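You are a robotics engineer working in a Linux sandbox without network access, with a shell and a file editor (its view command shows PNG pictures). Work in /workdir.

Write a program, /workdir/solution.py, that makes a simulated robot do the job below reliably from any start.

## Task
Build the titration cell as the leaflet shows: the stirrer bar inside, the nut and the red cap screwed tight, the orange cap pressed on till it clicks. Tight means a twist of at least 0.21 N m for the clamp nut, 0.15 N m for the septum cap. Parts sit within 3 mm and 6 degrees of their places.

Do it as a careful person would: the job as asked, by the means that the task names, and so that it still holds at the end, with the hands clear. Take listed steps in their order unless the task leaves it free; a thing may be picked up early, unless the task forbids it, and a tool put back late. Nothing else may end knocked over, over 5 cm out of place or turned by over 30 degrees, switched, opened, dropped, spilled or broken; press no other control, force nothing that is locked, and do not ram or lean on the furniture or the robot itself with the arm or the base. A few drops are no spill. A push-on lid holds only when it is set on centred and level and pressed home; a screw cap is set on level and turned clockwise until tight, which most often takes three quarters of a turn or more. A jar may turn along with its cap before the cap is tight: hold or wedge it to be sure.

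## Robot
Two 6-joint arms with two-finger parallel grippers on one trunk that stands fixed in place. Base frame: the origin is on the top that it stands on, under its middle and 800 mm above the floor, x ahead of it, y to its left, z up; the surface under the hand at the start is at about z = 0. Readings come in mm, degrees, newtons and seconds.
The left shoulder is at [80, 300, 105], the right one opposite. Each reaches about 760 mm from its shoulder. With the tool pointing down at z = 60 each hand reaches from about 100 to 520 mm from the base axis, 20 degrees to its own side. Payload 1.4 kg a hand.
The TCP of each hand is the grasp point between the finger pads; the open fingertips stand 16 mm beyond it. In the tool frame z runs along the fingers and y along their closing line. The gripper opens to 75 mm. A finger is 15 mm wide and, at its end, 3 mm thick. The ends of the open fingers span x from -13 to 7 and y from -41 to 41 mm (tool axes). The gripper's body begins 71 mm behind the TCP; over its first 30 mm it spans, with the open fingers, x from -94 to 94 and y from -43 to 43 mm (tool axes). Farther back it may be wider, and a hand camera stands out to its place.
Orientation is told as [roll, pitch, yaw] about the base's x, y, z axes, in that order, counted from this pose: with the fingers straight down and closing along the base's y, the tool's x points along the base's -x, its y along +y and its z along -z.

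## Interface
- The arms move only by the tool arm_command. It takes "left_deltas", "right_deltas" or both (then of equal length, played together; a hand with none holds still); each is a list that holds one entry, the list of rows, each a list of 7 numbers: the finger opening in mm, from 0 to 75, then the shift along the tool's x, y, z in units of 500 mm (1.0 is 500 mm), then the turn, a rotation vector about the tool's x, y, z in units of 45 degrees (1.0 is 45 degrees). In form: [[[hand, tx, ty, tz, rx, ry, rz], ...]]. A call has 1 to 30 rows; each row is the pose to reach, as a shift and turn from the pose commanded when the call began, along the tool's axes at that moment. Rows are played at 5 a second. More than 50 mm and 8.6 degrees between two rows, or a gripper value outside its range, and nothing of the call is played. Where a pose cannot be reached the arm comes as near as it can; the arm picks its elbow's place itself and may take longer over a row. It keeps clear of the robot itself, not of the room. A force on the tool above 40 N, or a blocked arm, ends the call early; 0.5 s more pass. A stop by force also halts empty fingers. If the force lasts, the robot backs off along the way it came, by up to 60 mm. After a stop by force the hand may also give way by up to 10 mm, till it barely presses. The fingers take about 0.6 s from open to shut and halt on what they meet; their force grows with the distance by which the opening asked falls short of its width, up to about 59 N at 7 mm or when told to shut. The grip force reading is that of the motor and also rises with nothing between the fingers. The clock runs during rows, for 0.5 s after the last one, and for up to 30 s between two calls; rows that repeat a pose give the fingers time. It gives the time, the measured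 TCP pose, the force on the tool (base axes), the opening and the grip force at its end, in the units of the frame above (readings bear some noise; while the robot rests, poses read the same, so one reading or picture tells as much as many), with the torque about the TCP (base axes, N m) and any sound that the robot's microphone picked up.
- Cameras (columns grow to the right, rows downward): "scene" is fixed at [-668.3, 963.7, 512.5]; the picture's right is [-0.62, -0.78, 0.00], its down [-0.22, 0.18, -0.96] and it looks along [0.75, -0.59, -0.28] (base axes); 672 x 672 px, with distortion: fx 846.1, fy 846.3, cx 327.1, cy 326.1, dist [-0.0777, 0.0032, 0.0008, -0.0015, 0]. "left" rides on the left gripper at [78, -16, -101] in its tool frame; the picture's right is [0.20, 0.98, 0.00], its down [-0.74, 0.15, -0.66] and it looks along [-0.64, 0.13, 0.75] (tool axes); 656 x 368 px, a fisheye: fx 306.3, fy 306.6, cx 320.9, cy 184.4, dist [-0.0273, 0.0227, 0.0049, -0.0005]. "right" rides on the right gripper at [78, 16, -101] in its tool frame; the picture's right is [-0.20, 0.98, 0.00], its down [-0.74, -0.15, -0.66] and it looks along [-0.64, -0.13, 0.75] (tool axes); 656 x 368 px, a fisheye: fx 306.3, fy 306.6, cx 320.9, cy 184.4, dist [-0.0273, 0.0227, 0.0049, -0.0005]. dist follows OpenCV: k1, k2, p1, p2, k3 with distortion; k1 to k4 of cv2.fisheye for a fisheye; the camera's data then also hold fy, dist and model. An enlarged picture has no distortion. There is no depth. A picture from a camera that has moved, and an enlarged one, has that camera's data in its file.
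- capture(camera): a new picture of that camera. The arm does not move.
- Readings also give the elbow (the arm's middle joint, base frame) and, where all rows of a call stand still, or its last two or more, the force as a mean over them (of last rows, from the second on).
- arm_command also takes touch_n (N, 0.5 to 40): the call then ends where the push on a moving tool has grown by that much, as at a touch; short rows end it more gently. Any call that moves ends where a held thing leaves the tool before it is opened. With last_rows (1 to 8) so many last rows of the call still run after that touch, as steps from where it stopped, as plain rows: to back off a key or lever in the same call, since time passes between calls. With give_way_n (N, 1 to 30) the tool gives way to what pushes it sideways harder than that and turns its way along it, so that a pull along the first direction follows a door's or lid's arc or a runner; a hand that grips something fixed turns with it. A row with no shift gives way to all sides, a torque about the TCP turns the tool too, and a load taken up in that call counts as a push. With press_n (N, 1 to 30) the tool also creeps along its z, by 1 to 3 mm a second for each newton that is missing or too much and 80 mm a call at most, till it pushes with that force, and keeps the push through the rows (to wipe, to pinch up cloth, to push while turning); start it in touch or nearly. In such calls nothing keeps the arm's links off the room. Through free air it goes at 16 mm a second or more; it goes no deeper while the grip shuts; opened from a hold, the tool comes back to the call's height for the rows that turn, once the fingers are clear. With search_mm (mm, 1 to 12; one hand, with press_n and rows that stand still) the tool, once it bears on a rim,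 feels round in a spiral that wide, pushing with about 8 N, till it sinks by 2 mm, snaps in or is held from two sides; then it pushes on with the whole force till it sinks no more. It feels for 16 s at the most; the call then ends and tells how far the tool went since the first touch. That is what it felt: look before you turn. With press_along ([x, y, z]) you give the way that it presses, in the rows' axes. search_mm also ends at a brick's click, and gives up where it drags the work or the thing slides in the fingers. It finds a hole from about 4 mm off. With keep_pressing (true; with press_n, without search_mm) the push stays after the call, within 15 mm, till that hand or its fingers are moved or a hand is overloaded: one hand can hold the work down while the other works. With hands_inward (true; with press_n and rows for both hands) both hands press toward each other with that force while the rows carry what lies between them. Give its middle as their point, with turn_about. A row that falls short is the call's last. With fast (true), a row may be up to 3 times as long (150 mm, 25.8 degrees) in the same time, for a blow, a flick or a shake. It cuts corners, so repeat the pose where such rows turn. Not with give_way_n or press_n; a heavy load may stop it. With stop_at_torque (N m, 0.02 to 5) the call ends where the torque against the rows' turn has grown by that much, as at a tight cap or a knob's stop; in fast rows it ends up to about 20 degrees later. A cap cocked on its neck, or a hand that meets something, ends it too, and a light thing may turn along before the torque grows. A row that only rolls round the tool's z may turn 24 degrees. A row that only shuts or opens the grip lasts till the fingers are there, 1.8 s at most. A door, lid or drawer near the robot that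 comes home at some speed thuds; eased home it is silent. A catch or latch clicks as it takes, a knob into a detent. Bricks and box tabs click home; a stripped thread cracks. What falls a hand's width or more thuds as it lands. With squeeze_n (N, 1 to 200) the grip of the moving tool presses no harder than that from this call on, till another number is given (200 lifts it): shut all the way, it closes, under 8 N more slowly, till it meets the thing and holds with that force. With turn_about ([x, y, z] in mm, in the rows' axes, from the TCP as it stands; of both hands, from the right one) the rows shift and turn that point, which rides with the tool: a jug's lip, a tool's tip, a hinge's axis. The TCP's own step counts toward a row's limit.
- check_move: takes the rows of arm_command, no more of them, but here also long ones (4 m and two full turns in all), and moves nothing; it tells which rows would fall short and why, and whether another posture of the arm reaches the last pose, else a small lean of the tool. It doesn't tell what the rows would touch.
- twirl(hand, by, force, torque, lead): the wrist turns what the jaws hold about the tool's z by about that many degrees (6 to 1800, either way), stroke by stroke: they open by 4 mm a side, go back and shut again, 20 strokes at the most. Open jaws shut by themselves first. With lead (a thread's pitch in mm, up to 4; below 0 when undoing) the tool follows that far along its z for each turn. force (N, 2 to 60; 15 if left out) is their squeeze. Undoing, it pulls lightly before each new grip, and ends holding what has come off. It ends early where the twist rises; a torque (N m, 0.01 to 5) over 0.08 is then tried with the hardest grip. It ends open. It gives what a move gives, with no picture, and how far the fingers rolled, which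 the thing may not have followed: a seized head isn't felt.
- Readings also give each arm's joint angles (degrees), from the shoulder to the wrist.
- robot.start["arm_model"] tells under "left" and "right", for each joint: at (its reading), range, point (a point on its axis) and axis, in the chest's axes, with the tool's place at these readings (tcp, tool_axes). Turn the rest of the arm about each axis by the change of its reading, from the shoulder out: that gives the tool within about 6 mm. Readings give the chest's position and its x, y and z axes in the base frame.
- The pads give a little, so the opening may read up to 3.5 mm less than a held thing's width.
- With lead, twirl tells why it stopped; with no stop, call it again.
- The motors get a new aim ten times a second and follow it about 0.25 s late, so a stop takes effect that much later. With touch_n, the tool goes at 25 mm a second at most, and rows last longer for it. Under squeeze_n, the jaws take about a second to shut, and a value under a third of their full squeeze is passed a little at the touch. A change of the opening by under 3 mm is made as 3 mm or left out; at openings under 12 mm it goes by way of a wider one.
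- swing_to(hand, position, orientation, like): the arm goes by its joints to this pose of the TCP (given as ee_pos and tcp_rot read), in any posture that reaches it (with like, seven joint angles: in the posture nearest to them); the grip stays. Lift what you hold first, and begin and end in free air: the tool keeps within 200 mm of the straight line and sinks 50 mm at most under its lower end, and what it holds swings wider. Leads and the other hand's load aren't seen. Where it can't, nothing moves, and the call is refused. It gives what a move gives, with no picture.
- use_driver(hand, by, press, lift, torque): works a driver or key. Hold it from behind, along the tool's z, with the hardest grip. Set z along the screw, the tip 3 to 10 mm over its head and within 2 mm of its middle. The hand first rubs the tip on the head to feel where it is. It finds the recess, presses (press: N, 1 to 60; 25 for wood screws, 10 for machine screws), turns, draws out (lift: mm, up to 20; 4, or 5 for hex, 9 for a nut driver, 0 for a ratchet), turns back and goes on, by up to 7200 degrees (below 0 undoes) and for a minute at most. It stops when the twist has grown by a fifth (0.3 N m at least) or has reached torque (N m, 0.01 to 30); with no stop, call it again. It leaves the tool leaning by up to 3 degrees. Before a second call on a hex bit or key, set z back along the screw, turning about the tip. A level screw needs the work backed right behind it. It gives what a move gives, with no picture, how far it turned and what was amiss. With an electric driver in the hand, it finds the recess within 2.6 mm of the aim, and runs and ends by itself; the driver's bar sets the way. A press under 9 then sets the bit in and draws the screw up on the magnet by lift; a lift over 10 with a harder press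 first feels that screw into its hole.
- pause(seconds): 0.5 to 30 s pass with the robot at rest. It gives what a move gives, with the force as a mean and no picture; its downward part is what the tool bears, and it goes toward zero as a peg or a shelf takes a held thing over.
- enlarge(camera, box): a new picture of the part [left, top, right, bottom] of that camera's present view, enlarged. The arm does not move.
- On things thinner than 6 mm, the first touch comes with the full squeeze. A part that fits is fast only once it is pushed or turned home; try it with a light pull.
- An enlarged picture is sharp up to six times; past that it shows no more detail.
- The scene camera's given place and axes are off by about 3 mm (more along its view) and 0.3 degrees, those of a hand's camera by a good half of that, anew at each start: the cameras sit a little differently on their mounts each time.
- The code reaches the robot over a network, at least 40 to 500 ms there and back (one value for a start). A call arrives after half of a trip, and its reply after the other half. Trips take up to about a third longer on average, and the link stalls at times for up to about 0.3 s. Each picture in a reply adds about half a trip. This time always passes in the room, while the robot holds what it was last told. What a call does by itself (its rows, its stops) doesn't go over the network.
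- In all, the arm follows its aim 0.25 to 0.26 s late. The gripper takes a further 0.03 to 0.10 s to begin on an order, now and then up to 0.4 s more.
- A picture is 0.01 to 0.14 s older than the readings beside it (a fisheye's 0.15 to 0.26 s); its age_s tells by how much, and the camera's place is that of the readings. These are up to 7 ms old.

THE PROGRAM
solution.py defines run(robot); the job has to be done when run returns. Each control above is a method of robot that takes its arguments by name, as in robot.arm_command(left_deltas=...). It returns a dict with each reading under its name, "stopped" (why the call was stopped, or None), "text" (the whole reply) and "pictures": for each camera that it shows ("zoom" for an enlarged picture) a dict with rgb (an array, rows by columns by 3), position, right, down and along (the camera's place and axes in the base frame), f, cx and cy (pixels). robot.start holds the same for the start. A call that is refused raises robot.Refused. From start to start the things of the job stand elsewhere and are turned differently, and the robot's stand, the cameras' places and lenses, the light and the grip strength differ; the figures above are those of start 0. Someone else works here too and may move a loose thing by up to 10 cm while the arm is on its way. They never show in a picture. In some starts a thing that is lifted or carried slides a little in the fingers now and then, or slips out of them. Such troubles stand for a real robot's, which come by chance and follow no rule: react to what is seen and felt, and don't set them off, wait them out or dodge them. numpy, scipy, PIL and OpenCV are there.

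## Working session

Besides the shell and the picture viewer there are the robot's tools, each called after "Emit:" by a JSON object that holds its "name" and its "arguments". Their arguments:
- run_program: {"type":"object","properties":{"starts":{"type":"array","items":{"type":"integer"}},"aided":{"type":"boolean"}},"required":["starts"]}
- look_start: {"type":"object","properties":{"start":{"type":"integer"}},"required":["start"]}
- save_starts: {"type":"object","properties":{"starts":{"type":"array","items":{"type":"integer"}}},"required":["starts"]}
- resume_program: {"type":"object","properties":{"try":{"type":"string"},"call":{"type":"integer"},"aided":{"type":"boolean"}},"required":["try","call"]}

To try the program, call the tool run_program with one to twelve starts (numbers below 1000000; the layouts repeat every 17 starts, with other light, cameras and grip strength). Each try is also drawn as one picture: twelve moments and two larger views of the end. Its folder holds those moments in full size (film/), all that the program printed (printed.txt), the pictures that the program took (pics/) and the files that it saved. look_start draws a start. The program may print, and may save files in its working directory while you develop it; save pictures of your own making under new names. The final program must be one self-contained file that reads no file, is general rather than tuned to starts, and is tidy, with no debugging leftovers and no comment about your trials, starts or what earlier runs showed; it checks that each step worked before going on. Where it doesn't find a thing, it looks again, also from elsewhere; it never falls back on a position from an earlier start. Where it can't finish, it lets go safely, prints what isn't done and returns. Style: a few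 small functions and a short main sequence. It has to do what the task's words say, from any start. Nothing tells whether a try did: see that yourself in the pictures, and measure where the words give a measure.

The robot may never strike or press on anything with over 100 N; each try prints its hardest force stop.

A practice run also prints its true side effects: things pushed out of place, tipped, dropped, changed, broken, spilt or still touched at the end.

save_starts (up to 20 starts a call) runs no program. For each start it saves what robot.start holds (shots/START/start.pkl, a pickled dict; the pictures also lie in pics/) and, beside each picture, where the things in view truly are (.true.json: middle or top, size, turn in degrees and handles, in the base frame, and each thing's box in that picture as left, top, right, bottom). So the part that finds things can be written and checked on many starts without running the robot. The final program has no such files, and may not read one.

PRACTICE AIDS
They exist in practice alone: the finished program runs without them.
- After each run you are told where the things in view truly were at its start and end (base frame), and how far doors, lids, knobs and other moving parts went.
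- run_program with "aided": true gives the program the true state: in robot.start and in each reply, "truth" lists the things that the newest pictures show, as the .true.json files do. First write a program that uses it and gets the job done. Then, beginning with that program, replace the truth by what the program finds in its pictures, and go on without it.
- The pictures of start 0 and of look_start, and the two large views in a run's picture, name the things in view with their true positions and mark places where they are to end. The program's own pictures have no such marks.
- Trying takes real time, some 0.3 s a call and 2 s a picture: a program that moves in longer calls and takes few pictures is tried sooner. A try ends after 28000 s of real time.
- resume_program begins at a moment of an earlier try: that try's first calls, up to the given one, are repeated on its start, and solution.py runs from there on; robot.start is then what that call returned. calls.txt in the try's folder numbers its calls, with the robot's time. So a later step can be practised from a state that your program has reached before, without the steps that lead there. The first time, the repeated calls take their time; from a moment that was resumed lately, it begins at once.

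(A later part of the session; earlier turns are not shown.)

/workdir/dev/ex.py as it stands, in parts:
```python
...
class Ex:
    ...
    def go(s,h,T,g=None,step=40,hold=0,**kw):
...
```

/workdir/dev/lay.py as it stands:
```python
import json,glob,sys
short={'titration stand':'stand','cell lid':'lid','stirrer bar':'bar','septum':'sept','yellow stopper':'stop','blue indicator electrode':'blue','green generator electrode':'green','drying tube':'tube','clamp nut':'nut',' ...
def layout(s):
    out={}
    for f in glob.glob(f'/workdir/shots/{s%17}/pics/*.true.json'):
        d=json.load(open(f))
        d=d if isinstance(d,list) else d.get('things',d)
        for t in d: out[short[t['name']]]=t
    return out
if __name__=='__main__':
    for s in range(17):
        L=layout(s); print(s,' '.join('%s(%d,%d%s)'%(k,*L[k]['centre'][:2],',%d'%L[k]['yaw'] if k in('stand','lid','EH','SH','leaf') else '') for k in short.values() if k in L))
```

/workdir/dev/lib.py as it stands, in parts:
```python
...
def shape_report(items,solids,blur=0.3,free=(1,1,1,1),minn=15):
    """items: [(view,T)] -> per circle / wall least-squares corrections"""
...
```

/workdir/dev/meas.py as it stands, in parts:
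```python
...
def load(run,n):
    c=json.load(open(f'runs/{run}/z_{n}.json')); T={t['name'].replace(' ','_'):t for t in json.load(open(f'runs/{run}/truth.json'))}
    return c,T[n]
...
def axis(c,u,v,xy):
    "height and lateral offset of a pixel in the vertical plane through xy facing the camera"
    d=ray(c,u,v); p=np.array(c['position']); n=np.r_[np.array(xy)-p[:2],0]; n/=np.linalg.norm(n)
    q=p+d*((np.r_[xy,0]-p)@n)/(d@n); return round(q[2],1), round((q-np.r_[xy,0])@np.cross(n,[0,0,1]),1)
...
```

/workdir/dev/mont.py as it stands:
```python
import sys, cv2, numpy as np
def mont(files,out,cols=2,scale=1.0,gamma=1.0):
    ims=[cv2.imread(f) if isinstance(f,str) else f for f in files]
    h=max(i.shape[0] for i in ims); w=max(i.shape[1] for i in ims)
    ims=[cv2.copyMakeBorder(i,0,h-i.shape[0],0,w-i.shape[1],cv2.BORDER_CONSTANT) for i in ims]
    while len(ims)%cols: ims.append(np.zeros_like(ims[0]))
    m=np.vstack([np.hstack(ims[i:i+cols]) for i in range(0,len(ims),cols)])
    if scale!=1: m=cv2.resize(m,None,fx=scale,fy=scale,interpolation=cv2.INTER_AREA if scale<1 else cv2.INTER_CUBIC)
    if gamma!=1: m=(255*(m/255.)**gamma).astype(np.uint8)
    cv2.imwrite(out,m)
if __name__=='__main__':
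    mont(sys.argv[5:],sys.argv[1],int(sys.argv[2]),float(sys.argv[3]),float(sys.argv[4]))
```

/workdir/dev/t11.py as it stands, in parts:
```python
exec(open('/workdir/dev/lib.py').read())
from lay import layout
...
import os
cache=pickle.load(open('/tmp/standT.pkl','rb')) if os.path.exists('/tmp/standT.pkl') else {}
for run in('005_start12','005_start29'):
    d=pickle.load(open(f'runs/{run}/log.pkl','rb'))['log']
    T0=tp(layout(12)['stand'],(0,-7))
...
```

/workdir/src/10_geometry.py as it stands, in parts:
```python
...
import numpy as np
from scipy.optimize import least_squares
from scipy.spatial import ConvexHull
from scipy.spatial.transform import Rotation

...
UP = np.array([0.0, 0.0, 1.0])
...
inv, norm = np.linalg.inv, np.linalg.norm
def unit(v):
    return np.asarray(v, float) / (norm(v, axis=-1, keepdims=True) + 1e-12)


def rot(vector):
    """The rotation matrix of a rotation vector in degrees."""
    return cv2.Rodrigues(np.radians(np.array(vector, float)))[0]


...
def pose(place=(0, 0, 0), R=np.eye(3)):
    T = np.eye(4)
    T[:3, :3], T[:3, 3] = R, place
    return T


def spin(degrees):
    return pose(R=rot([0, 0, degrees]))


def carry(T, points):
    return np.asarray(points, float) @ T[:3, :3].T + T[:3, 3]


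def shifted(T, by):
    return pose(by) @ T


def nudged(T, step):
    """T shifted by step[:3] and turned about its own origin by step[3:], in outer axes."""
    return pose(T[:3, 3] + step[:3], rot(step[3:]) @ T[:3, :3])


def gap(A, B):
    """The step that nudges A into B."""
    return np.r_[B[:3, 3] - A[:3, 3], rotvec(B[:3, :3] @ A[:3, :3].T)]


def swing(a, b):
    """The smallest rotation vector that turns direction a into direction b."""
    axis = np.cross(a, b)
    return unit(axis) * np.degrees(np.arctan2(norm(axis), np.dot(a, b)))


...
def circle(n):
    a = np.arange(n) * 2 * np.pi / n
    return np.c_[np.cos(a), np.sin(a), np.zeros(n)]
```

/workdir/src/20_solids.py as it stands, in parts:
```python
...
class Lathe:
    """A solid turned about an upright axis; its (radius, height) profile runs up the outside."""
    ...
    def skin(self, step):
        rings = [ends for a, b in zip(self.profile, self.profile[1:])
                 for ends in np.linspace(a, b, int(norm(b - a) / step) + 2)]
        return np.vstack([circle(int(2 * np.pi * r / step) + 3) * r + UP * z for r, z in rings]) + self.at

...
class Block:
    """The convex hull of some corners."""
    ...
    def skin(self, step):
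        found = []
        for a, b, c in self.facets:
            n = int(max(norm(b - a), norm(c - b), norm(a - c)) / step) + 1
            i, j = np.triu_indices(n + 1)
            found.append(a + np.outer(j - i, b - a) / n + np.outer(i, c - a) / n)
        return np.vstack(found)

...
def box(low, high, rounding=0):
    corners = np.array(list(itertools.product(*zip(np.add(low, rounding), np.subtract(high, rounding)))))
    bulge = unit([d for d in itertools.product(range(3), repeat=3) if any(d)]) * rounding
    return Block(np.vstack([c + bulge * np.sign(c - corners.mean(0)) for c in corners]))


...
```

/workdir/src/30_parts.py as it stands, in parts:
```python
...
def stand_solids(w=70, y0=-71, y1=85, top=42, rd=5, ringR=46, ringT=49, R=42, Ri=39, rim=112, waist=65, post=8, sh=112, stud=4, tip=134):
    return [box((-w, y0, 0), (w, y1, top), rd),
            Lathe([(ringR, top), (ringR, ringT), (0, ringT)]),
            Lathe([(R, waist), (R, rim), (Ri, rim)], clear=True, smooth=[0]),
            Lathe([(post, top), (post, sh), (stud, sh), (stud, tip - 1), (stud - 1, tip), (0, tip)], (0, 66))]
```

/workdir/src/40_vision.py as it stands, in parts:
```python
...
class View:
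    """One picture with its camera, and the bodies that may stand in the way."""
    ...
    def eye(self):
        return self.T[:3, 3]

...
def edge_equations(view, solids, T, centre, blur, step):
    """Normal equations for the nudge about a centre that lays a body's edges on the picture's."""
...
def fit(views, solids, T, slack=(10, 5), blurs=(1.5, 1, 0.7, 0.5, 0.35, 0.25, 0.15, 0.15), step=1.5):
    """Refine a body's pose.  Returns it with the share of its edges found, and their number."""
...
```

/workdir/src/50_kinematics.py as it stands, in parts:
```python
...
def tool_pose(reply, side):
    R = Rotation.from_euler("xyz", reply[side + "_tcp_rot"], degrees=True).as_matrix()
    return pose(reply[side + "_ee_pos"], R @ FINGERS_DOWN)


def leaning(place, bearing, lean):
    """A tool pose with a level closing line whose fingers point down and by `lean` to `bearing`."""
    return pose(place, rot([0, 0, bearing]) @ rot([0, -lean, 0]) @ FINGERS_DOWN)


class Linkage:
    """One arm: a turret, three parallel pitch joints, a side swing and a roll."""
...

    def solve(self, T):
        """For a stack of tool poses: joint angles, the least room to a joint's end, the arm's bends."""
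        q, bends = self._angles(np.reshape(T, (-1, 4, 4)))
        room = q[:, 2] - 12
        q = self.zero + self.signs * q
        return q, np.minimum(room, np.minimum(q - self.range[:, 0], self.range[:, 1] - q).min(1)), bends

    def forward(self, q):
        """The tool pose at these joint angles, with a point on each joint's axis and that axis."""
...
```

View /tmp/m.png

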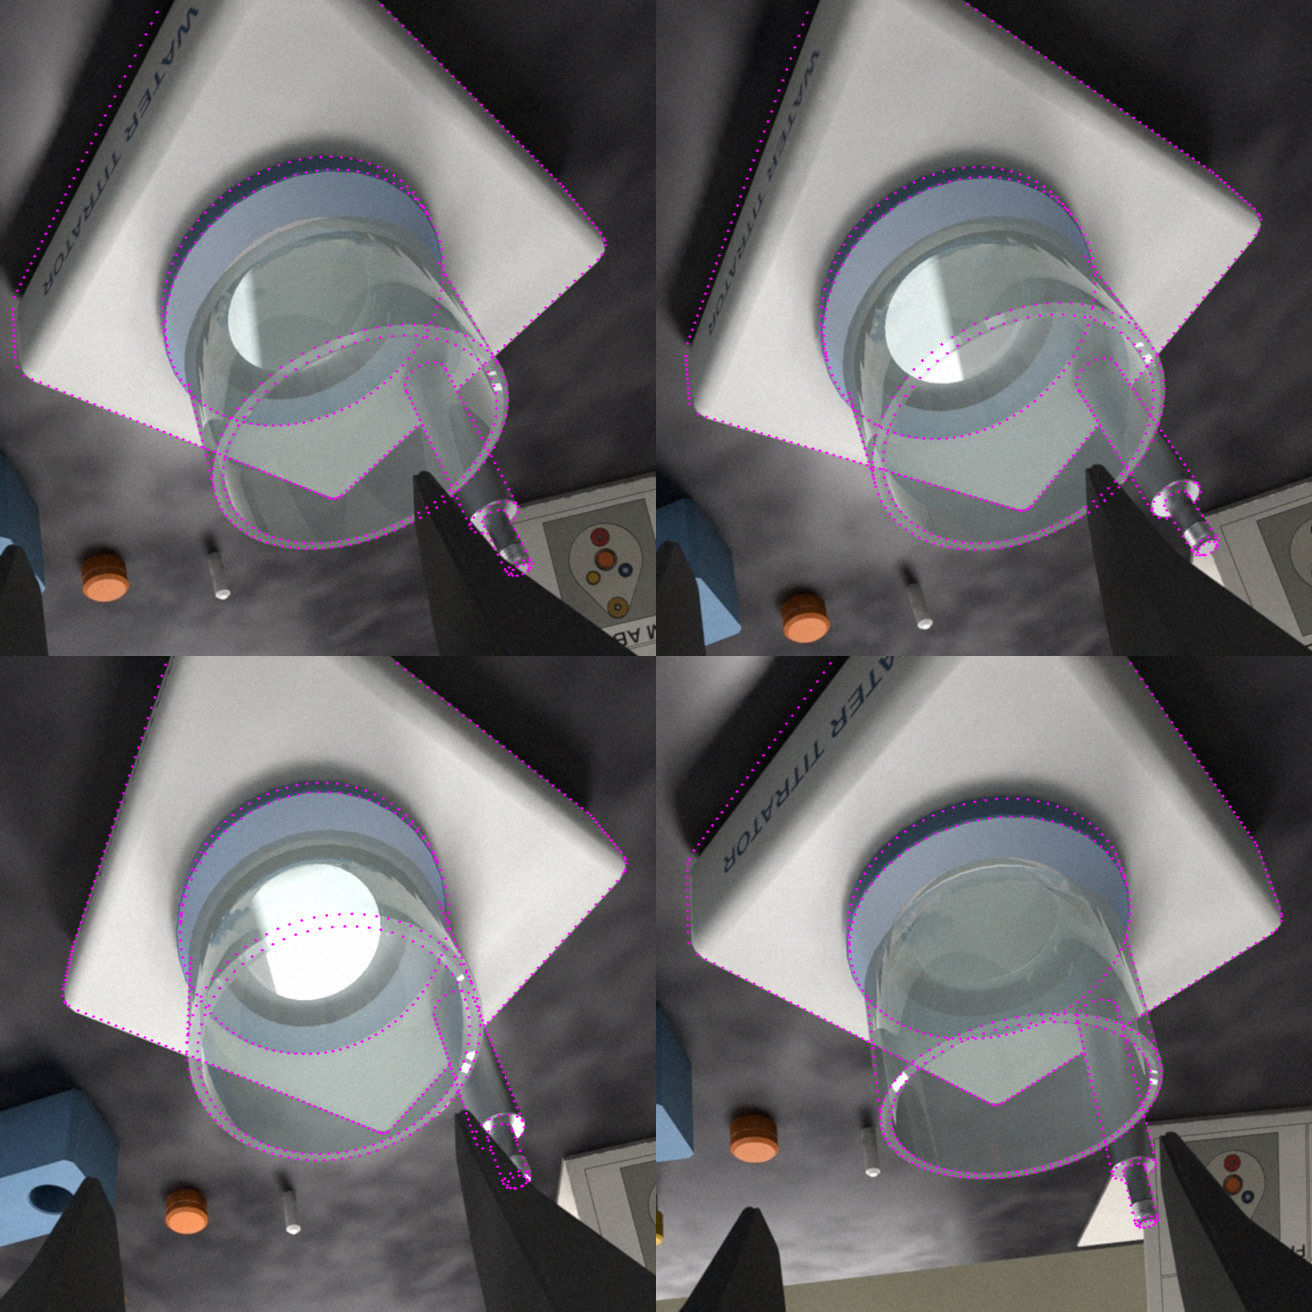

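```bash
cd /workdir && cat > dev/t12.py <<'E'
exec(open('/workdir/dev/lib.py').read())
cache=pickle.load(open('/tmp/standT.pkl','rb'))
items=[]
for run in('005_start12','005_start29'):
    d=pickle.load(open(f'runs/{run}/log.pkl','rb'))['log']
    for i in range(55,79,2): items.append([View(d[i+1]['pic']),cache[run,i]])
def score(S,blur):
    f=n=0
    for v,T in items:
        _,_,a,b=edge_equations(v,S,T,T[:3,3],blur,2); f+=a;n+=b
    return f/n
kw=dict(w=70,y0=-68,y1=85,top=41,rd=5)
for blur,steps in((1,(-4,-2,-1,0,1,2,4)),(0.5,(-1,-.5,0,.5,1)),(0.3,(-.6,-.3,0,.3,.6)),(0.3,(-.4,-.2,0,.2,.4))):
    for k in kw:
        sc=[score(stand_solids(**{**kw,k:max(kw[k]+s,0.8) if k=='rd' else kw[k]+s})[:2],blur) for s in steps]; kw[k]+=steps[int(np.argmax(sc))]
    S=stand_solids(**kw)
    qs=[]
    for it in items: it[1],q,_=fit([it[0]],S,it[1],blurs=(.7,.5,.3,.2)); qs.append(q)
    print(kw,np.mean(qs))
shape_report(items,S,blur=0.4)
E
python3 dev/t12.py
```

```text
{'w': 70, 'y0': -69, 'y1': 86, 'top': 42, 'rd': 5} 0.6241277592807764
{'w': 70, 'y0': -69, 'y1': 86, 'top': 42, 'rd': 5} 0.6318274289327477
{'w': 70, 'y0': -69, 'y1': 86.3, 'top': 41.7, 'rd': 4.7} 0.6442506623971803
{'w': 70, 'y0': -68.8, 'y1': 86.5, 'top': 41.5, 'rd': 4.5} 0.6557915229587731
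1 c  46.0  41.5 n 2906 found 0.69 dr,dz,dx,dy [-0.03  0.04 -0.06 -0.21]
1 c  46.0  49.0 n 6602 found 0.64 dr,dz,dx,dy [-0.05  0.09  0.05 -0.05]
1 w  46.0  45.0 n  320 found 0.73 dr,dz,dx,dy [-0.03 -0.   -0.08  0.  ]
2 c  39.0 112.0 n 5594 found 0.62 dr,dz,dx,dy [-0.17 -0.1  -0.03 -0.15]
2 c  42.0 112.0 n 6023 found 0.79 dr,dz,dx,dy [0.12 0.06 0.02 0.1 ]
2 w  42.0  88.0 n 1524 found 0.61 dr,dz,dx,dy [ 0.19  0.   -0.01 -0.08]
2 w  42.0  89.0 n  602 found 0.63 dr,dz,dx,dy [0.21 0.   0.11 0.1 ]
3 c   3.0 134.0 n  417 found 0.52 dr,dz,dx,dy [-0.08  0.01  0.    0.18]
3 c   4.0 112.0 n  324 found 0.62 dr,dz,dx,dy [-0.09 -0.    0.01  0.19]
3 c   4.0 133.0 n  446 found 0.42 dr,dz,dx,dy [-0.06  0.02 -0.07  0.05]
3 c   8.0  41.5 n  639 found 0.30 dr,dz,dx,dy [ 0.09  0.05  0.17 -0.06]
3 c   8.0 112.0 n  944 found 0.59 dr,dz,dx,dy [-0.11 -0.22  0.05 -0.02]
3 w   4.0 122.0 n  932 found 0.61 dr,dz,dx,dy [-0.08 -0.   -0.01  0.18]
3 w   8.0  77.0 n 3202 found 0.63 dr,dz,dx,dy [ 0.04  0.    0.04 -0.05]
```

```bash
cd /workdir && python3 - <<'E'
import sys; sys.path.insert(0,'dev')
from lay import *
import collections
c=collections.defaultdict(collections.Counter)
for s in range(17):
    for k,t in layout(s).items(): c[k][(tuple(t['size']),t['tilt'],tuple(t['foot_top_z']))]+=1
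for k in c: print(k,dict(c[k]))
E
cat > dev/t13.py <<'E'
exec(open('/workdir/dev/t12.py').read().split('kw=dict')[0])
for kw in [dict(y0=-68,y1=88,top=42,rd=4),dict(y0=-68,y1=88,top=41,rd=4),dict(y0=-68,y1=88,top=40,rd=4,ringT=48),dict(y0=-68.5,y1=87.5,top=41,rd=4),dict(y0=-68,y1=88,top=41,rd=5),dict(y0=-69,y1=87,top=41,rd=4),dict(y0=-69,y1=87,top=41.5,rd=4.5),dict(y0=-68,y1=88,top=40,rd=3,ringT=48),dict(y0=-68,y1=88,top=41,rd=3)]:
    S=stand_solids(R=42.1,Ri=38.8,**kw); qs=[]; its=[]
    for v,T in items:
        T,q,_=fit([v],S,T,blurs=(1,.7,.5,.3,.2)); qs.append(q); its.append((v,T))
    print(kw,np.mean(qs))
    if kw==dict(y0=-68,y1=88,top=41,rd=4): shape_report(its,S,blur=0.4)
E
python3 dev/t13.py
```

```text
stand {((140.0, 156.0, 134.0), 0, (0.0, 134.0)): 17}
lid {((98.0, 130.0, 47.0), 0, (0.0, 47.0)): 17}
sept {((15.0, 15.0, 16.0), 0, (0.0, 16.0)): 16}
stop {((18.0, 18.0, 32.0), 0, (0.0, 32.0)): 16, ((18.0, 18.0, 32.0), 90, (-4.0, 21.0)): 1}
blue {((17.0, 17.0, 118.0), 0, (6.0, 124.0)): 17}
green {((26.0, 26.0, 98.0), 0, (0.0, 98.0)): 17}
tube {((19.0, 19.0, 63.0), 0, (37.0, 100.0)): 17}
nut {((28.0, 28.0, 17.0), 0, (0.0, 17.0)): 17}
red {((25.0, 25.0, 21.0), 0, (0.0, 21.0)): 17}
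org {((25.0, 25.0, 16.0), 0, (0.0, 16.0)): 17}
EH {((157.0, 44.0, 50.0), 0, (0.0, 50.0)): 17}
leaf {((420.0, 193.0, 265.0), 0, (0.0, 265.0)): 17}
SH {((137.0, 44.0, 21.0), 0, (0.0, 21.0)): 17}
bar {((8.0, 8.0, 30.0), 0, (0.0, 30.0)): 14}
{'y0': -68, 'y1': 88, 'top': 42, 'rd': 4} 0.5705836524453477
{'y0': -68, 'y1': 88, 'top': 41, 'rd': 4} 0.6867460169310992
1 c  46.0  41.0 n 2910 found 0.74 dr,dz,dx,dy [ 0.01  0.22 -0.02 -0.06]
1 c  46.0  49.0 n 6601 found 0.67 dr,dz,dx,dy [0.04 0.06 0.09 0.1 ]
1 w  46.0  45.0 n  342 found 0.68 dr,dz,dx,dy [-0.01 -0.   -0.07  0.06]
2 c  38.8 112.0 n 5567 found 0.78 dr,dz,dx,dy [-0.08 -0.04  0.02 -0.01]
2 c  42.1 112.0 n 6041 found 0.82 dr,dz,dx,dy [ 0.14  0.07 -0.02 -0.09]
2 w  42.1  88.0 n 1612 found 0.69 dr,dz,dx,dy [ 0.18 -0.   -0.02 -0.07]
2 w  42.1  89.0 n  516 found 0.68 dr,dz,dx,dy [ 0.15 -0.   -0.03 -0.09]
3 c   3.0 134.0 n  417 found 0.47 dr,dz,dx,dy [-0.05  0.15  0.07  0.19]
3 c   4.0 112.0 n  324 found 0.52 dr,dz,dx,dy [-0.13  0.22  0.01  0.17]
3 c   4.0 133.0 n  445 found 0.40 dr,dz,dx,dy [-0.12  0.07 -0.08  0.1 ]
3 c   8.0  41.0 n  631 found 0.39 dr,dz,dx,dy [ 0.07 -0.09 -0.06 -0.11]
3 c   8.0 112.0 n  944 found 0.66 dr,dz,dx,dy [-0.02 -0.26  0.12  0.13]
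3 w   4.0 122.0 n  932 found 0.63 dr,dz,dx,dy [-0.09  0.    0.02  0.14]
3 w   8.0  76.0 n 3228 found 0.65 dr,dz,dx,dy [0.03 0.   0.06 0.11]
{'y0': -68, 'y1': 88, 'top': 40, 'rd': 4, 'ringT': 48} 0.606580166079378
{'y0': -68.5, 'y1': 87.5, 'top': 41, 'rd': 4} 0.7001010053195355
{'y0': -68, 'y1': 88, 'top': 41, 'rd': 5} 0.6760887559290077
{'y0': -69, 'y1': 87, 'top': 41, 'rd': 4} 0.6807740646062047
{'y0': -69, 'y1': 87, 'top': 41.5, 'rd': 4.5} 0.6849518482800591
{'y0': -68, 'y1': 88, 'top': 40, 'rd': 3, 'ringT': 48} 0.6150001144242861
{'y0': -68, 'y1': 88, 'top': 41, 'rd': 3} 0.6161055050051337
```

```bash
cd /workdir && python3 - <<'E'
s=open('src/10_geometry.py').read()
s=s.replace("from scipy.optimize import least_squares\nfrom scipy.spatial import ConvexHull\n","from scipy.spatial import ConvexHull, cKDTree\n")
s=s.replace('''def carry(T, points):
    return np.asarray(points, float) @ T[:3, :3].T + T[:3, 3]
''','''def carry(T, points):
    """The points as placed by one pose, or by each pose of a stack."""
    if T.ndim > 2:
        return points @ T[:, :3, :3].swapaxes(1, 2) + T[:, None, :3, 3]
    return np.asarray(points, float) @ T[:3, :3].T + T[:3, 3]
''')
s=s.replace('''def swing(a, b):''','''def lever(offset):
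    """Turns a step about one point into the same step about a point that much farther on."""
    M = np.eye(6)
    M[:3, 3:] = np.radians(np.cross(offset, np.eye(3)))
    return M


def swing(a, b):''')
open('src/10_geometry.py','w').write(s)
E
cat > src/30_parts.py <<'E'


# ---------------------------------------------------------------- the parts and the hands

class Part:
    """A thing on the bench.  Its origin is under its foot, with z along its axis.

    mark: colour, height and radius of a face by which it can be spotted.
    grip: its width where it is held, and how far down it the fingertips may reach.
    seat: the part that takes it, its place there, and how far it slides in.
    """

    def __init__(self, solids, mark, grip=None, seat=None, round=True, foot=0):
        self.solids, self.round, self.foot = solids, round, foot
        self.colour, self.mark_height, self.mark_radius = mark
        self.width, self.tips = grip or (None, None)
        self.host, self.seat, self.travel = seat or (None, None, None)
        coarse = skin(solids, 8)
        self.height, self.size = coarse[:, 2].max(), norm(np.ptp(coarse, axis=0)) / 2
        self.cloud, self.hull = skin(solids, 2 if self.size < 200 else 8), coarse[ConvexHull(coarse).vertices]


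def port(at, top, outer, bore):
    """A socket on the lid: a tube with a broken outer edge and a funnel into its bore."""
    return Lathe([(outer, 20.4), (outer, top - 0.5), (outer - 0.5, top), (bore + 1.2, top),
                  (bore, top - 1.2), (bore, top - 12)], at, smooth=[5])


def rim(radius, height, at):
    return Lathe([(radius, height + 0.1), (radius, height)], at, smooth=[1])


def lid_solids():
    ear = circle(32) * 15 + [0, 66, 0]
    plate = [circle(64) * 48.7 + UP * 6.3, circle(64) * 49 + UP * 20.4, ear + UP * 6.3, ear + UP * 20.4]
    return [Block(np.vstack(plate)), Lathe([(0, 0), (49, 0), (49, 15)], smooth=[2]), rim(4.35, 20.4, (0, 66)),
            port((0, 0), 38.4, 15, 10.3), port((0, -31), 46.4, 8, 4.1),
            port((-22, 20), 32.4, 9.4, 6.2), port((22, 20), 32.4, 9.4, 6.2)]


def stand_solids():
    return [box((-70, -68.3, 0), (70, 87.7, 41), 4.3), Lathe([(46, 41), (46, 49), (0, 49)]),
            Lathe([(42.25, 65), (42.25, 112), (38.75, 112)], clear=True, smooth=[0]),
            Lathe([(8, 41), (8, 112), (4, 112), (4, 133), (3, 134), (0, 134)], (0, 66))]


def turned(*profile):
    return Lathe([(0, profile[0][1]), *profile, (0, profile[-1][1])])


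def glass(*profile):
    return Lathe(profile, clear=True)


PARTS = {
    "stand": Part(stand_solids(), ("white", 41, 70), round=False),
    "lid": Part(lid_solids(), ("white", 20, 49), (30, 23), ("stand", (0, 0, 105.7), 22), round=False),
    "electrode holder": Part([box((-78.5, -22, 0), (78.5, 22, 50), 2)], ("pale blue", 50, 22), round=False),
    "stopper holder": Part([box((-68.5, -22, 0), (68.5, 22, 21), 2)], ("pale blue", 21, 22), round=False),
    "leaflet": Part([Block([(x, y + d, z) for x in (-210, 210) for y, z in ((-96, 0), (90, 265)) for d in (0, 2)]),
                     box((-210, -90, 0), (210, 96, 1))], ("white", 130, 140), round=False),
    "stirrer bar": Part([turned((2, 0), (4, 2), (4, 28), (2, 30))], ("white", 20, 5), (8, 17),
                        ("stand", (0, 0, 56), 60)),
    "clamp nut": Part([turned((8.7, 0), (8.7, 5), (14, 5), (14, 17), (4.4, 17))], ("brass", 15, 14), (28, 5),
                      ("lid", (0, 66, 20.4), 8)),
    "septum": Part([turned((3.9, 0), (3.9, 6.5), (7.5, 6.5), (7.5, 16))], ("grey", 14, 7.5), (15, 8),
                   ("lid", (0, -31, 39.9), 6.5)),
    "red cap": Part([turned((12.5, 0), (12.5, 21), (3.5, 21))], ("red", 17, 12.5), (25, 7),
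                    ("lid", (0, -31, 37), 19)),
    "yellow stopper": Part([turned((6, 0), (6, 14), (9, 14), (9, 30.5), (7.5, 32))], ("yellow", 27, 9), (18, 21),
                           ("lid", (22, 20, 18.4), 14)),
    "blue electrode": Part([glass((6, 0), (6, 76.5)),
                            turned((8.5, 76.5), (8.5, 107), (6.5, 109), (4.35, 109), (4.35, 118))],
                           ("blue", 95, 9), (17, 86), ("lid", (-22, 20, -44.1), 76.5), foot=6),
    "green electrode": Part([glass((8, 0), (10, 2), (10, 72)),
                             turned((13, 72), (13, 98), (7, 98), (5.2, 96.2))],
                            ("green", 88, 13), (26, 85), ("lid", (0, 0, -33.6), 72)),
    "drying tube": Part([glass((5, 0), (5, 13), (9.5, 13), (9.5, 63)), turned((7.5, 15), (7.5, 50))],
                        ("tan", 35, 8), (19, 40), ("green electrode", (0, 0, 85), 13), foot=37),
    "orange cap": Part([turned((12.5, 0), (12.5, 14), (10.5, 16))], ("orange", 13, 12.5), (25, 4),
                       ("drying tube", (0, 0, 51), 12)),
}


def finger(sign):
    def hull(*sections):
        return Block([(x, sign * y, z) for z, back, thick in sections for x in (back, 7) for y in (0, thick)])
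    return [hull((15.5, -4, 3), (-13, -35, 7), (-28, -55, 13)), hull((-28, -55, 13), (-40, -90, 18), (-70, -95, 25))]


SIDES = {"left": 1, "right": -1}
FINGERS = {sign: finger(sign) for sign in (-1, 1)}
PALMS = {side: [box((-94, -43, -80), (7, 43, -55)), Lathe([(30, -170), (30, -80)], (-44, 0)),
                box((76, -18 * sign - 12, -124), (100, -18 * sign + 12, -103))] for side, sign in SIDES.items()}
PAD, PAD_END = np.array([-1.0, 0, 8]), np.array([1.0, 0, 12])
FIXTURES = skin([Lathe([(48, 0), (48, 45), (28, 45), (28, 120)])]
                + [Lathe([(48, 0), (48, 150), (0, 150)], (60, 300 * sign)) for sign in SIDES.values()], 6)
E
cat > src/55_world.py <<'E'


# ---------------------------------------------------------------- what is where

FLAWS = np.r_[1.5, 2, 2, 3, 2, 2, [0.7] * 4, 2, 2, 3]  # joint offsets, sag, shift of the base
DRIFT = np.r_[[0.7] * 3, [0.2] * 3]                    # what else changes from posture to posture


def spread(mm, degrees):
    return np.diag(np.square(np.r_[np.broadcast_to(mm, 3), np.broadcast_to(degrees, 3)]))


class World:
    """A Kalman filter over the arms' flaws, the cameras' mounts and the poses of the things.

    Each thing and camera is kept relative to its parent: the bench (None), a hand or a thing.
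    """

    def __init__(self, start):
        self.links = {side: Linkage(start, side) for side in SIDES}
        self.flaws = {side: np.zeros(len(FLAWS) + 6) for side in SIDES}
        self.read = {side: tool_pose(start, side) for side in SIDES}
        self.opening = {side: start[side + "_opening"] for side in SIDES}
        self.parent, self.local, self.slot, size = {}, {}, {}, 0
        for name in [*SIDES, *(side + " camera" for side in SIDES), *PARTS]:
            self.slot[name] = slice(size, size + (len(FLAWS) + 6 if name in SIDES else 6))
            size = self.slot[name].stop
        self.P = np.zeros((size, size))
        for side, sign in SIDES.items():
            self.P[self.slot[side], self.slot[side]] = np.diag(np.r_[FLAWS, DRIFT] ** 2)
            mount = inv(self.read[side]) @ View(start["pictures"][side]).T
            self.put(side + " camera", pose((77.7, -16.1 * sign, -101), mount[:3, :3]), spread(1, 0.25), side)

    @property
    def things(self):
        return [name for name in PARTS if name in self.local]

    def put(self, name, local, doubt, parent=None):
        slot = self.slot[name]
        self.parent[name], self.local[name] = parent, local
        self.P[slot], self.P[:, slot] = 0, 0
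        self.P[slot, slot] = doubt

    def loosen(self, name, doubt):
        self.P[self.slot[name], self.slot[name]] += doubt

    def true_tool(self, side, read):
        """Where a hand truly is at a reading, and how that depends on the arm's flaws."""
        link, flaws = self.links[side], self.flaws[side]
        q = link.solve(read)[0][0]
        plain, points, axes = link.forward(q)
        load = np.cross(UP, carry(plain, [-30, 0, -100]) - points)
        bend = np.c_[np.eye(6), np.diag((load * axes).sum(1) / 300)[:, 1:5]]
        T, points, axes = link.forward(q + bend @ flaws[:10])
        T = nudged(shifted(T @ inv(plain) @ read, flaws[10:13]), flaws[13:])
        joints = np.c_[np.radians(np.cross(axes, T[:3, 3] - points)), axes].T
        return T, np.c_[joints @ bend, np.eye(6)[:, :3], np.eye(6)]

    def reading_for(self, side, T):
        read = T
        for _ in range(4):
            read = read @ inv(self.true_tool(side, read)[0]) @ T
        return read

    def locate(self, name):
        """A pose, and how errors of the state nudge it."""
        J = np.zeros((6, len(self.P)))
        if name is None:
            return np.eye(4), J
        if name in SIDES:
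            T, J[:, self.slot[name]] = self.true_tool(name, self.read[name])
            return T, J
        base, J = self.locate(self.parent[name])
        T = base @ self.local[name]
        J = lever(T[:3, 3] - base[:3, 3]) @ J
        J[:, self.slot[name]] += np.kron(np.eye(2), base[:3, :3])
        return T, J

    def __getitem__(self, name):
        return self.locate(name)[0]

    def against(self, name, other):
        """A pose, and how errors of the state nudge it as seen from another."""
        (T, J), (base, K) = self.locate(name), self.locate(other)
        return T, J - lever(T[:3, 3] - base[:3, 3]) @ K

    def hand_over(self, name, parent):
        """From now on the thing moves with another parent."""
        (T, J), base, F = self.against(name, parent), self[parent], np.eye(len(self.P))
        F[self.slot[name]] = np.kron(np.eye(2), base[:3, :3].T) @ J
        self.parent[name], self.local[name], self.P = parent, inv(base) @ T, F @ self.P @ F.T

    def moved(self, side, read, opening):
        step = gap(self.read[side], read)
        kept = np.exp(-norm(step[:3]) / 400 - norm(step[3:]) / 80)
        drift = slice(self.slot[side].stop - 6, self.slot[side].stop)
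        self.flaws[side][-6:] *= kept
        self.P[drift] *= kept
        self.P[:, drift] *= kept
        self.P[drift, drift] += np.diag(DRIFT ** 2) * (1 - kept ** 2)
        self.read[side], self.opening[side] = read, opening

    def learn(self, J, doubt, step, H):
        """Take in a fit that moved a pose by `step`, from a prior `doubt`, with information H."""
        gain = self.P @ J.T
        change = gain @ np.linalg.solve(doubt, step)
        self.P = self.P - gain @ np.linalg.solve(np.eye(6) + H @ doubt, H) @ gain.T
        self.P = (self.P + self.P.T) / 2
        for side in SIDES:
            self.flaws[side] += change[self.slot[side]]
        for name in self.local:
            self.local[name] = nudged(self.local[name], change[self.slot[name]])

    def hand_bodies(self, side):
        T = self[side]
        return [(PALMS[side], T)] + [(FINGERS[sign], T @ pose([0, sign * self.opening[side] / 2, 0]))
                                     for sign in FINGERS]
E
cat > src/60_planning.py <<'E'


# ---------------------------------------------------------------- planning

LEANS = np.array([-70, -60, -45, -25, -12, 0, 8, 16, 22, 28, 34, 40, 46, 52, 60, 70, 80])
BEARINGS = np.arange(0, 360, 10)
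FINGER_CLOUDS = {sign: np.vstack([p[p[:, 2] > -12] for p in [skin(solids, 3)]]
                                 + [p[p[:, 2] <= -12] for p in [skin(solids, 10)]])
                 for sign, solids in FINGERS.items()}
PALM_CLOUDS = {side: skin(solids, 14) for side, solids in PALMS.items()}
AIR = 12    # by how much the fingers open wider than a part
HOVER = 12  # how high a part is held over the one that takes it before it goes down


def other(side):
    return "left" if side == "right" else "right"


def hand_cloud(side, opening):
    return np.vstack([FINGER_CLOUDS[sign] + [0, sign * opening / 2, 0] for sign in FINGERS] + [PALM_CLOUDS[side]])


def arm_cloud(bends):
    """Points around the links beyond the shoulder, for a stack of postures."""
    spine = np.concatenate([np.linspace(bends[:, i], bends[:, i + 1], n, axis=1)[:, skip:]
                            for i, n, skip in ((0, 9, 5), (1, 9, 1), (2, 3, 1))], 1)
    return (spine[:, :, None] + 38 * np.vstack([np.eye(3), -np.eye(3)])).reshape(len(bends), -1, 3)


def robot_cloud(world, side, tools):
    tools = np.reshape(tools, (-1, 4, 4))
    return np.vstack([*carry(tools, hand_cloud(side, 50)), *arm_cloud(world.links[side].solve(tools)[2])])


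class Room:
    """The obstacles around the hands: the bench, the robot's columns and the things not in a hand."""

    def __init__(self, world, without=(), extra=()):
        self.world = world
        clouds = [carry(world[name], PARTS[name].cloud) for name in world.things
                  if name not in without and world.parent[name] not in SIDES]
        self.tree = cKDTree(np.vstack([FIXTURES, *clouds, *extra]))

    def distance(self, points, limit):
        near = self.tree.query(points, distance_upper_bound=limit + 10)[0]
        return np.minimum(near, points[..., 2] + 2)

    def clearance(self, side, tools, cloud, limit):
        """The free gap around a hand and its arm; it counts for less away from the fingertips."""
        allowance = np.clip((10 - cloud[:, 2]) / 10, 0, 7)
        hand = (self.distance(carry(tools, cloud), limit) - allowance).min(1)
        arm = self.distance(arm_cloud(self.world.links[side].solve(tools)[2]), limit + 15).min(1) - 15
        return np.minimum(np.minimum(hand, arm), limit)

    def rate(self, side, tools, opening, rise=(0, 0, 0), wanted=6):
        """How well a hand gets into each of the poses along `rise`: 1 is at ease, 0 not at all."""
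        score, cloud = np.ones(len(tools)), hand_cloud(side, opening)
        stations = [pose(np.multiply(rise, share)) for share in ((0, 1, 0.25, 0.55) if np.any(rise) else (0,))]
        for station in stations:
            room = self.world.links[side].solve(station @ tools, self.world.flaws[side][:6])[1]
            score = np.minimum(score, (room - 3) / 9)
        for station in stations:
            on = score > 0
            if on.any():
                gaps = self.clearance(side, station @ tools[on], cloud, wanted)
                score[on] = np.minimum(score[on], (gaps / wanted - 0.3) / 0.7)
        return np.maximum(score, 0)


def grasp(part, lean, bearing, pad=PAD):
    """A tool pose in the part's frame with the part's axis running through the middle of the pads."""
    down = np.array([np.sin(np.radians(lean)), 0, np.cos(np.radians(lean))])
    below = max((corner - pad) @ down for corner in ([7, 0, 15.5], [-4, 0, 15.5]))
    return leaning(UP * (part.tips + below), bearing, lean) @ pose(-pad)


def upright(T):
    return T[2, 2] > 0.8


def levelled(part, T):
    """The pose of a round part spun about its axis so that its y is level."""
    if not part.round:
        return T
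    y = unit(np.cross(UP, T[:3, 2])) if T[2, 2] < 0.99 else unit(np.cross(T[:3, 2], [1, 0, 0]))
    return pose(T[:3, 3], np.c_[np.cross(y, T[:3, 2]), y, T[:3, 2]])


def rate_grasps(room, part, T, rise, pad=PAD):
    """Scores for taking or leaving a part at a pose, by side, lean and bearing."""
    tools = T @ np.array([grasp(part, lean, bearing, pad) for lean in LEANS for bearing in BEARINGS])
    ease = 1 - 0.004 * abs(LEANS[:, None] - 18)
    return np.array([room.rate(side, tools, part.width + AIR, rise).reshape(len(LEANS), -1) * ease for side in SIDES])


def match(part, pick, place):
    """The best grasp for both ends of a move: score, side, lean, bearing at either end."""
    if part.round:
        both = np.minimum(pick.max(2), place.max(2)) + 0.05 * pick.max(2) * place.max(2)
        s, k = np.unravel_index(both.argmax(), both.shape)
        first, last = middle_best(pick[s, k]), middle_best(place[s, k])
    else:
        both = np.minimum(pick, place) + 0.05 * pick * place
        s, k, first = np.unravel_index(both.argmax(), both.shape)
        last = first
    return both.max(), list(SIDES)[s], LEANS[k], BEARINGS[first], BEARINGS[last]


def middle_best(scores):
    """The best bearing, and of equally good ones the one with the best neighbours."""
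    return np.argmax(scores + sum(0.05 / k * (np.roll(scores, k) + np.roll(scores, -k)) for k in range(1, 9)) * (scores > 0))
E
python3 - <<'E'
s=open('/workdir/src/50_kinematics.py').read()
s=s.replace("def solve(self, T):","def solve(self, T, offsets=0):").replace("q = self.zero + self.signs * q\n","q = self.zero + self.signs * q - offsets\n")
open('/workdir/src/50_kinematics.py','w').write(s)
E
cat >> dev/lib.py <<'E'
LONG={'titration stand':'stand','cell lid':'lid','blue indicator electrode':'blue electrode','green generator electrode':'green electrode','septum cap':'red cap','drying tube cap':'orange cap'}
def truth_pose(t):
    n=LONG.get(t['name'],t['name']); off={'stand':9.7,'lid':16}.get(n,0); h=t['size'][2]
    return n,pose(t['centre'])@spin(t['yaw'])@pose(R=rot([t['tilt'],0,0]))@pose([0,-off,-h/2 if t['tilt'] else t['foot_top_z'][0]-t['centre'][2]])
EXTRA={0:{'stirrer bar':(400,-80)},4:{'stirrer bar':(430,-330)},7:{'stirrer bar':(400,-250)},8:{'septum':(400,-380)}}
def true_world(s):
    from lay import layout
    w=World(pickle.load(open(f'/workdir/shots/{s%17}/start.pkl','rb')))
    for t in layout(s).values(): w.put(*truth_pose(t),spread(1,1))
    for n,p in EXTRA.get(s%17,{}).items(): w.put(n,pose([*p,0]),spread(1,1))
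    return w
E
cat > dev/t14.py <<'E'
exec(open('/workdir/dev/lib.py').read())
import time
ORDER=['stirrer bar','lid','clamp nut','septum','red cap','yellow stopper','blue electrode','green electrode','drying tube','orange cap']
print(len(hand_cloud('left',30)),{n:len(p.cloud) for n,p in PARTS.items()})
for s in map(int,sys.argv[1:]):
    w=true_world(s); t0=time.time(); out=''
    for n in ORDER:
        p=PARTS[n]; A=levelled(p,w[n]); lift=40+(50-p.foot if p.foot else 0)
        pick=rate_grasps(Room(w),p,A,UP*lift)
        L=pose(p.seat,rot([0,0,0]))
        if n=='stirrer bar': L=inv(w['stand'])@pose(carry(w['stand'],p.seat),rot([0,-20,0]))
        w.put(n,L,spread(1,1),p.host)
        place=rate_grasps(Room(w),p,levelled(p,w[n]),UP*max(p.travel+HOVER,30))
        m=match(p,pick,place)
        out+=' %s:%.1f%s%d'%(n[:3],m[0],m[1][0],m[2])+('(%.1f,%.1f)'%(pick.max(),place.max()) if m[0]<0.5 else '')
    print(s,out,'%.0fs'%(time.time()-t0),flush=True)
E
(python3 dev/t14.py 0 1 2 3 4 5 6 7 8 > /tmp/a.txt &  python3 dev/t14.py 9 10 11 12 13 14 15 16 > /tmp/b.txt; wait); cat /tmp/a.txt /tmp/b.txt
```

```text
1443 {'stand': 31576, 'lid': 13385, 'electrode holder': 11401, 'stopper holder': 6476, 'leaflet': 6198, 'stirrer bar': 249, 'clamp nut': 778, 'septum': 289, 'red cap': 764, 'yellow stopper': 618, 'blue electrode': 1538, 'green electrode': 2218, 'drying tube': 1617, 'orange cap': 673}
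0  sti:0.0l-70(0.9,0.0) lid:0.0l-70(0.2,0.2) cla:0.9l28 sep:1.0r28 red:0.9l22 yel:1.0r22 blu:0.7r34 gre:0.9l40 dry:0.7r70 ora:0.9r34 25s
1  sti:0.0l-70(0.9,0.0) lid:0.0l-70(0.2,0.1) cla:0.9l46 sep:1.0r22 red:0.9l22 yel:1.0r28 blu:0.7r34 gre:0.3r28(0.9,0.3) dry:0.7r70 ora:0.9l34 24s
2  sti:0.0l-70(0.9,0.0) lid:0.2l34(0.2,0.2) cla:0.9l34 sep:1.0l22 red:0.9l22 yel:0.9r40 blu:0.7l40 gre:0.9l40 dry:0.7r70 ora:0.9l34 24s
3  sti:0.0l-70(0.9,0.0) lid:0.0l-70(0.2,0.0) cla:0.9l34 sep:0.0l-70(0.0,1.0) red:0.9r34 yel:1.0r28 blu:0.7r34 gre:0.2r40(0.9,0.2) dry:0.7r70 ora:0.9r34 22s
4  sti:0.0l-70(0.9,0.0) lid:0.2r52(0.2,0.2) cla:1.0l22 sep:1.0r22 red:0.9r22 yel:0.0l-70(0.0,1.0) blu:0.7r34 gre:0.7r60 dry:0.7r70 ora:1.0r34 25s
5  sti:0.0l-70(0.9,0.0) lid:0.2l52(0.2,0.2) cla:0.9r28 sep:1.0r22 red:0.9l22 yel:1.0l28 blu:0.7r34 gre:0.9r34 dry:0.7r70 ora:0.9r34 25s
6  sti:0.0l-70(0.9,0.0) lid:0.2l34(0.2,0.2) cla:0.9r34 sep:1.0r22 red:0.9l28 yel:1.0r22 blu:0.7r34 gre:0.0l-70(0.9,0.8) dry:0.7r70 ora:0.9r34 21s
7  sti:0.0l-70(0.9,0.0) lid:0.2l34(0.2,0.2) cla:0.9l28 sep:1.0r28 red:0.9l22 yel:1.0l22 blu:0.7r40 gre:0.9l46 dry:0.7l70 ora:0.9l34 21s
8  sti:0.0l-70(0.9,0.0) lid:0.0l-70(0.2,0.2) cla:0.9l40 sep:1.0r28 red:0.9l22 yel:0.4l40(0.9,1.0) blu:0.7r40 gre:0.9l46 dry:0.7l70 ora:0.9l34 23s
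1443 {'stand': 31576, 'lid': 13385, 'electrode holder': 11401, 'stopper holder': 6476, 'leaflet': 6198, 'stirrer bar': 249, 'clamp nut': 778, 'septum': 289, 'red cap': 764, 'yellow stopper': 618, 'blue electrode': 1538, 'green electrode': 2218, 'drying tube': 1617, 'orange cap': 673}
9  sti:0.0l-70(0.9,0.0) lid:0.0l-70(0.2,0.2) cla:0.2r40(0.2,0.9) sep:1.0r22 red:0.9l34 yel:1.0r22 blu:0.7r34 gre:0.9r34 dry:0.7r70 ora:0.9r34 21s
10  sti:0.0l-70(0.9,0.0) lid:0.0l-70(0.2,0.2) cla:0.9r34 sep:0.6r-25 red:0.9l28 yel:1.0r22 blu:0.7r40 gre:0.9r40 dry:0.7l70 ora:0.9r34 23s
11  sti:0.0l-70(0.9,0.0) lid:0.2r22(0.2,0.2) cla:0.9r34 sep:1.0r22 red:0.9r22 yel:1.0l28 blu:0.7r34 gre:0.9r46 dry:0.7r70 ora:0.9l34 23s
12  sti:0.0l-70(0.9,0.0) lid:0.0l-70(0.2,0.2) cla:0.8l22 sep:1.0r40 red:0.9l22 yel:1.0r22 blu:0.7r34 gre:0.9r34 dry:0.7l70 ora:0.9r34 23s
13  sti:0.0l-70(0.9,0.0) lid:0.2r34(0.2,0.2) cla:0.9l28 sep:1.0r22 red:0.9r16 yel:1.0r22 blu:0.7r40 gre:0.9r40 dry:0.7r70 ora:0.9r34 23s
14  sti:0.0l-70(0.9,0.0) lid:0.0l22(0.2,0.0) cla:1.0l22 sep:1.0l28 red:0.9l28 yel:0.2r46(0.9,1.0) blu:0.7l40 gre:0.2r60(0.9,0.2) dry:0.7r70 ora:0.9l34 24s
15  sti:0.0l-70(0.9,0.0) lid:0.2r34(0.2,0.2) cla:0.9r22 sep:1.0r28 red:0.9r34 yel:1.0r28 blu:0.7r34 gre:0.9r40 dry:0.7r70 ora:0.9r40 19s
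16  sti:0.0l-70(0.9,0.0) lid:0.2l34(0.2,0.2) cla:0.9l28 sep:1.0l22 red:0.9l22 yel:1.0r28 blu:0.7r34 gre:0.7r34 dry:0.7r70 ora:0.9l34 24s
```

```bash
cd /workdir && sed -i 's|np.clip((10 - cloud\[:, 2\]) / 10, 0, 7)|np.clip((-8 - cloud[:, 2]) / 8, 0, 7)|' src/60_planning.py && cat > dev/t15.py <<'E'
exec(open('/workdir/dev/lib.py').read())
def table(names,p,T,air):
    tree=cKDTree(np.vstack([carry(Tn,PARTS[n].cloud) for n,Tn in names])); cloud=hand_cloud('left',p.width+air); al=np.clip((-8 - cloud[:, 2]) / 8, 0, 7)
    print('    ',''.join('%d'%(b//10%10) for b in range(0,360,5)))
    for lean in(0,16,28,40,52,60):
        tools=T@np.array([grasp(p,lean,b) for b in range(0,360,5)])
        d=np.min([(tree.query(carry(pose([0,0,u])@tools,cloud),distance_upper_bound=20)[0]-al).min(1) for u in(0,8,20)],0)
        print('%4d'%lean,''.join('.' if x<1.8 else '%d'%min(9,x) for x in d))
p=PARTS['lid']
for tips,air in((25,12),(27,12),(27,8)):
    p.tips=tips; print('lid',tips,air); table([('lid',np.eye(4))],p,np.eye(4),air)
S=lambda n:(n,pose(PARTS[n].seat))
base=[('lid',np.eye(4)),S('clamp nut'),S('red cap')]
for n,ex,opts in(('yellow stopper',[],((21,12),)),('blue electrode',[S('yellow stopper')],((86,12),(95,12))),('green electrode',[S('yellow stopper'),S('blue electrode')],((85,12),(87,8),(85,6)))):
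    p=PARTS[n]
    for tips,air in opts:
        p.tips=tips; print(n,tips,air); table(base+ex,p,S(n)[1],air)
E
python3 dev/t15.py
```

```text
lid 25 12
     001122334455667788990011223344556677889900112233445566778899001122334455
   0 ......................................................2.................
  16 ..................2...................................3.................
  28 .................13...................................3.................
  40 ..................3...................................2.................
  52 .................131....................................................
  60 .................232....................................................
lid 27 12
     001122334455667788990011223344556677889900112233445566778899001122334455
   0 ......................................................2.................
  16 .................232..................................3.................
  28 .................242.................................242................
  40 .................242.................................242................
  52 .................343.................................232................
  60 .................343..................................2.................
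lid 27 8
     001122334455667788990011223344556677889900112233445566778899001122334455
   0 ......................................................2.................
  16 .................232.................................131................
  28 .................242.................................242................
  40 ................12421................................242................
  52 ................13431................................131................
  60 ................13431.................................2.................
yellow stopper 21 12
     001122334455667788990011223344556677889900112233445566778899001122334455
   0 ..24578999997542..................2334567767799987654321................
  16 234679999999976432............2233444567999999999876544433322...........
  28 3567999999999976532...........223445667899999999998766544322...........2
  40 567899999999998765432..........123456789999999999998765432...........234
  52 6776555567899998755432...........234578999999999999865432...........2345
  60 5642.....2344654432...............2346789999999999876432...........23345
blue electrode 86 12
     001122334455667788990011223344556677889900112233445566778899001122334455
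   0 544333333333333333333456799999986543333333333333333344456789999999889876
  16 766555443333333333444578999999998764433333333334445566677899999999999987
  28 877654433333333334456789999999999976543333333333445567789999999999999999
  40 876543333333333444568999999999999998754433333333344456789999999999999999
  52 765433333333334456788999999988766789876543333333333445678999999999999998
  60 654333333333333333456778765533333468876654333333333344567899999999999987
blue electrode 95 12
     001122334455667788990011223344556677889900112233445566778899001122334455
   0 999999999999999999999999999999999999999999999999999999999999999999999999
  16 999999999999999999999999999999999999999999999999999999999999999999999999
  28 999999999999999999999999999999999999999999999999999999999999999999999999
  40 999999999999999999999999999999999999999999999999999999999999999999999999
  52 999999999999999999999999999999999999999999999999999999999999999999999999
  60 999999999999999999999999999999999999999999999999999999999999999999999999
green electrode 85 12
     001122334455667788990011223344556677889900112233445566778899001122334455
   0 ......................................................32................
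  16 .....................343322...........................2432....11........
  28 ..................245554321.............................332....1........
  40 .................235765321...............................232............
  52 .................2356532...................................22...........
  60 ..................355321...................................132..........
green electrode 87 8
     001122334455667788990011223344556677889900112233445566778899001122334455
   0 ........................333..........................1343333331.........
  16 ....................23565542.........................134543333431.......
  28 ..................3568766543...........................2454333332.......
  40 .................245787654332............................24443332.......
  52 .................245765443321...............................343321......
  60 .................23575543322................................24432.......
green electrode 85 6
     001122334455667788990011223344556677889900112233445566778899001122334455
   0 ........................223...........................3322122...........
  16 ....................12344432..........................2433222332........
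  28 ..................2456655432............................34332332........
  40 .................24577654332.............................2233332........
  52 ................12457654332.................................23322.......
  60 .................235654332...................................333........
```

```bash
cd /workdir && cat > dev/t16.py <<'E'
exec(open('/workdir/dev/t15.py').read().split("p=PARTS['lid']")[0])
p=PARTS['lid']; p.width=16
for tips,air in((26,12),(32,12),(32,8)):
    p.tips=tips; print('lid white',tips,air); table([('lid',np.eye(4))],p,pose([0,-31,0]),air)
E
python3 dev/t16.py
```

```text
lid white 26 12
     001122334455667788990011223344556677889900112233445566778899001122334455
   0 .................232...........................245555555555532..........
  16 .............23455555432........................34555555555432..........
  28 ...........124555555555421......................2345555555532...........
  40 ...........235555555555532.......................22455555532............
  52 ..........1345555555555542.........................1245542..............
  60 ...........235555555555532............................321...............
lid white 32 12
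     001122334455667788990011223344556677889900112233445566778899001122334455
   0 .............23456665432.......................245666666666532..........
  16 ..........23456666666665431...................1346666666666643..........
  28 .........1245666666666665321..................23466666666666532.........
  40 ..........23466666666666432...................23456666666666432.........
  52 .........1234666666666664321...................234566666665433..........
  60 ..........24566666666666532.....................2234566665432...........
lid white 32 8
     001122334455667788990011223344556677889900112233445566778899001122334455
   0 .............22344444322.......................234444444444432..........
  16 ..........23444444444444432...................13444444444444431.........
  28 .........2334444444444444332..................23444444444444432.........
  40 .........1234444444444444321..................23444444444444432.........
  52 .........2334444444444444332...................234444444444432..........
  60 .........2344444444444444432....................2234444444432...........
```

```bash
cd /workdir && cat > dev/main6.py <<'E'
def run(robot):
    e=Ex(robot); h='left'; out=[]
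    def rec(): out.append((e.T[h].copy(),tool_pose(e.last,h),np.r_[e.last['left_wrist_force'],e.last['left_torque']],e.last['left_joint angles'],e.last['stopped']))
    for b,lean in((0,0),(0,38),(70,30),(-60,35)):
        e.go(h,leaning([360,330,90],b,lean),g=0); e.go(h,leaning([360,330,12],b,lean),step=10,hold=3); rec()
        T0=e.T[h]
        for st in([0,0,-8,0,0,0],[0,0,-16,0,0,0],[0,0,-24,0,0,0],[0,8,-24,0,0,0],[8,0,-24,0,0,0],[0,0,-24,0,0,4],[0,0,-24,0,0,-4],[0,-8,-24,0,0,0],[0,0,-10,0,0,0]):
            e.go(h,nudged(T0,np.array(st,float)),step=4,hold=3); rec()
        e.go(h,leaning([360,330,90],b,lean))
    pickle.dump((out,{k:v for k,v in robot.start.items() if k!='pictures'}),open('k.pkl','wb'))
E
cat src/[1-5]0*.py dev/ex.py dev/main6.py > solution.py
```

```text
(no output)
```

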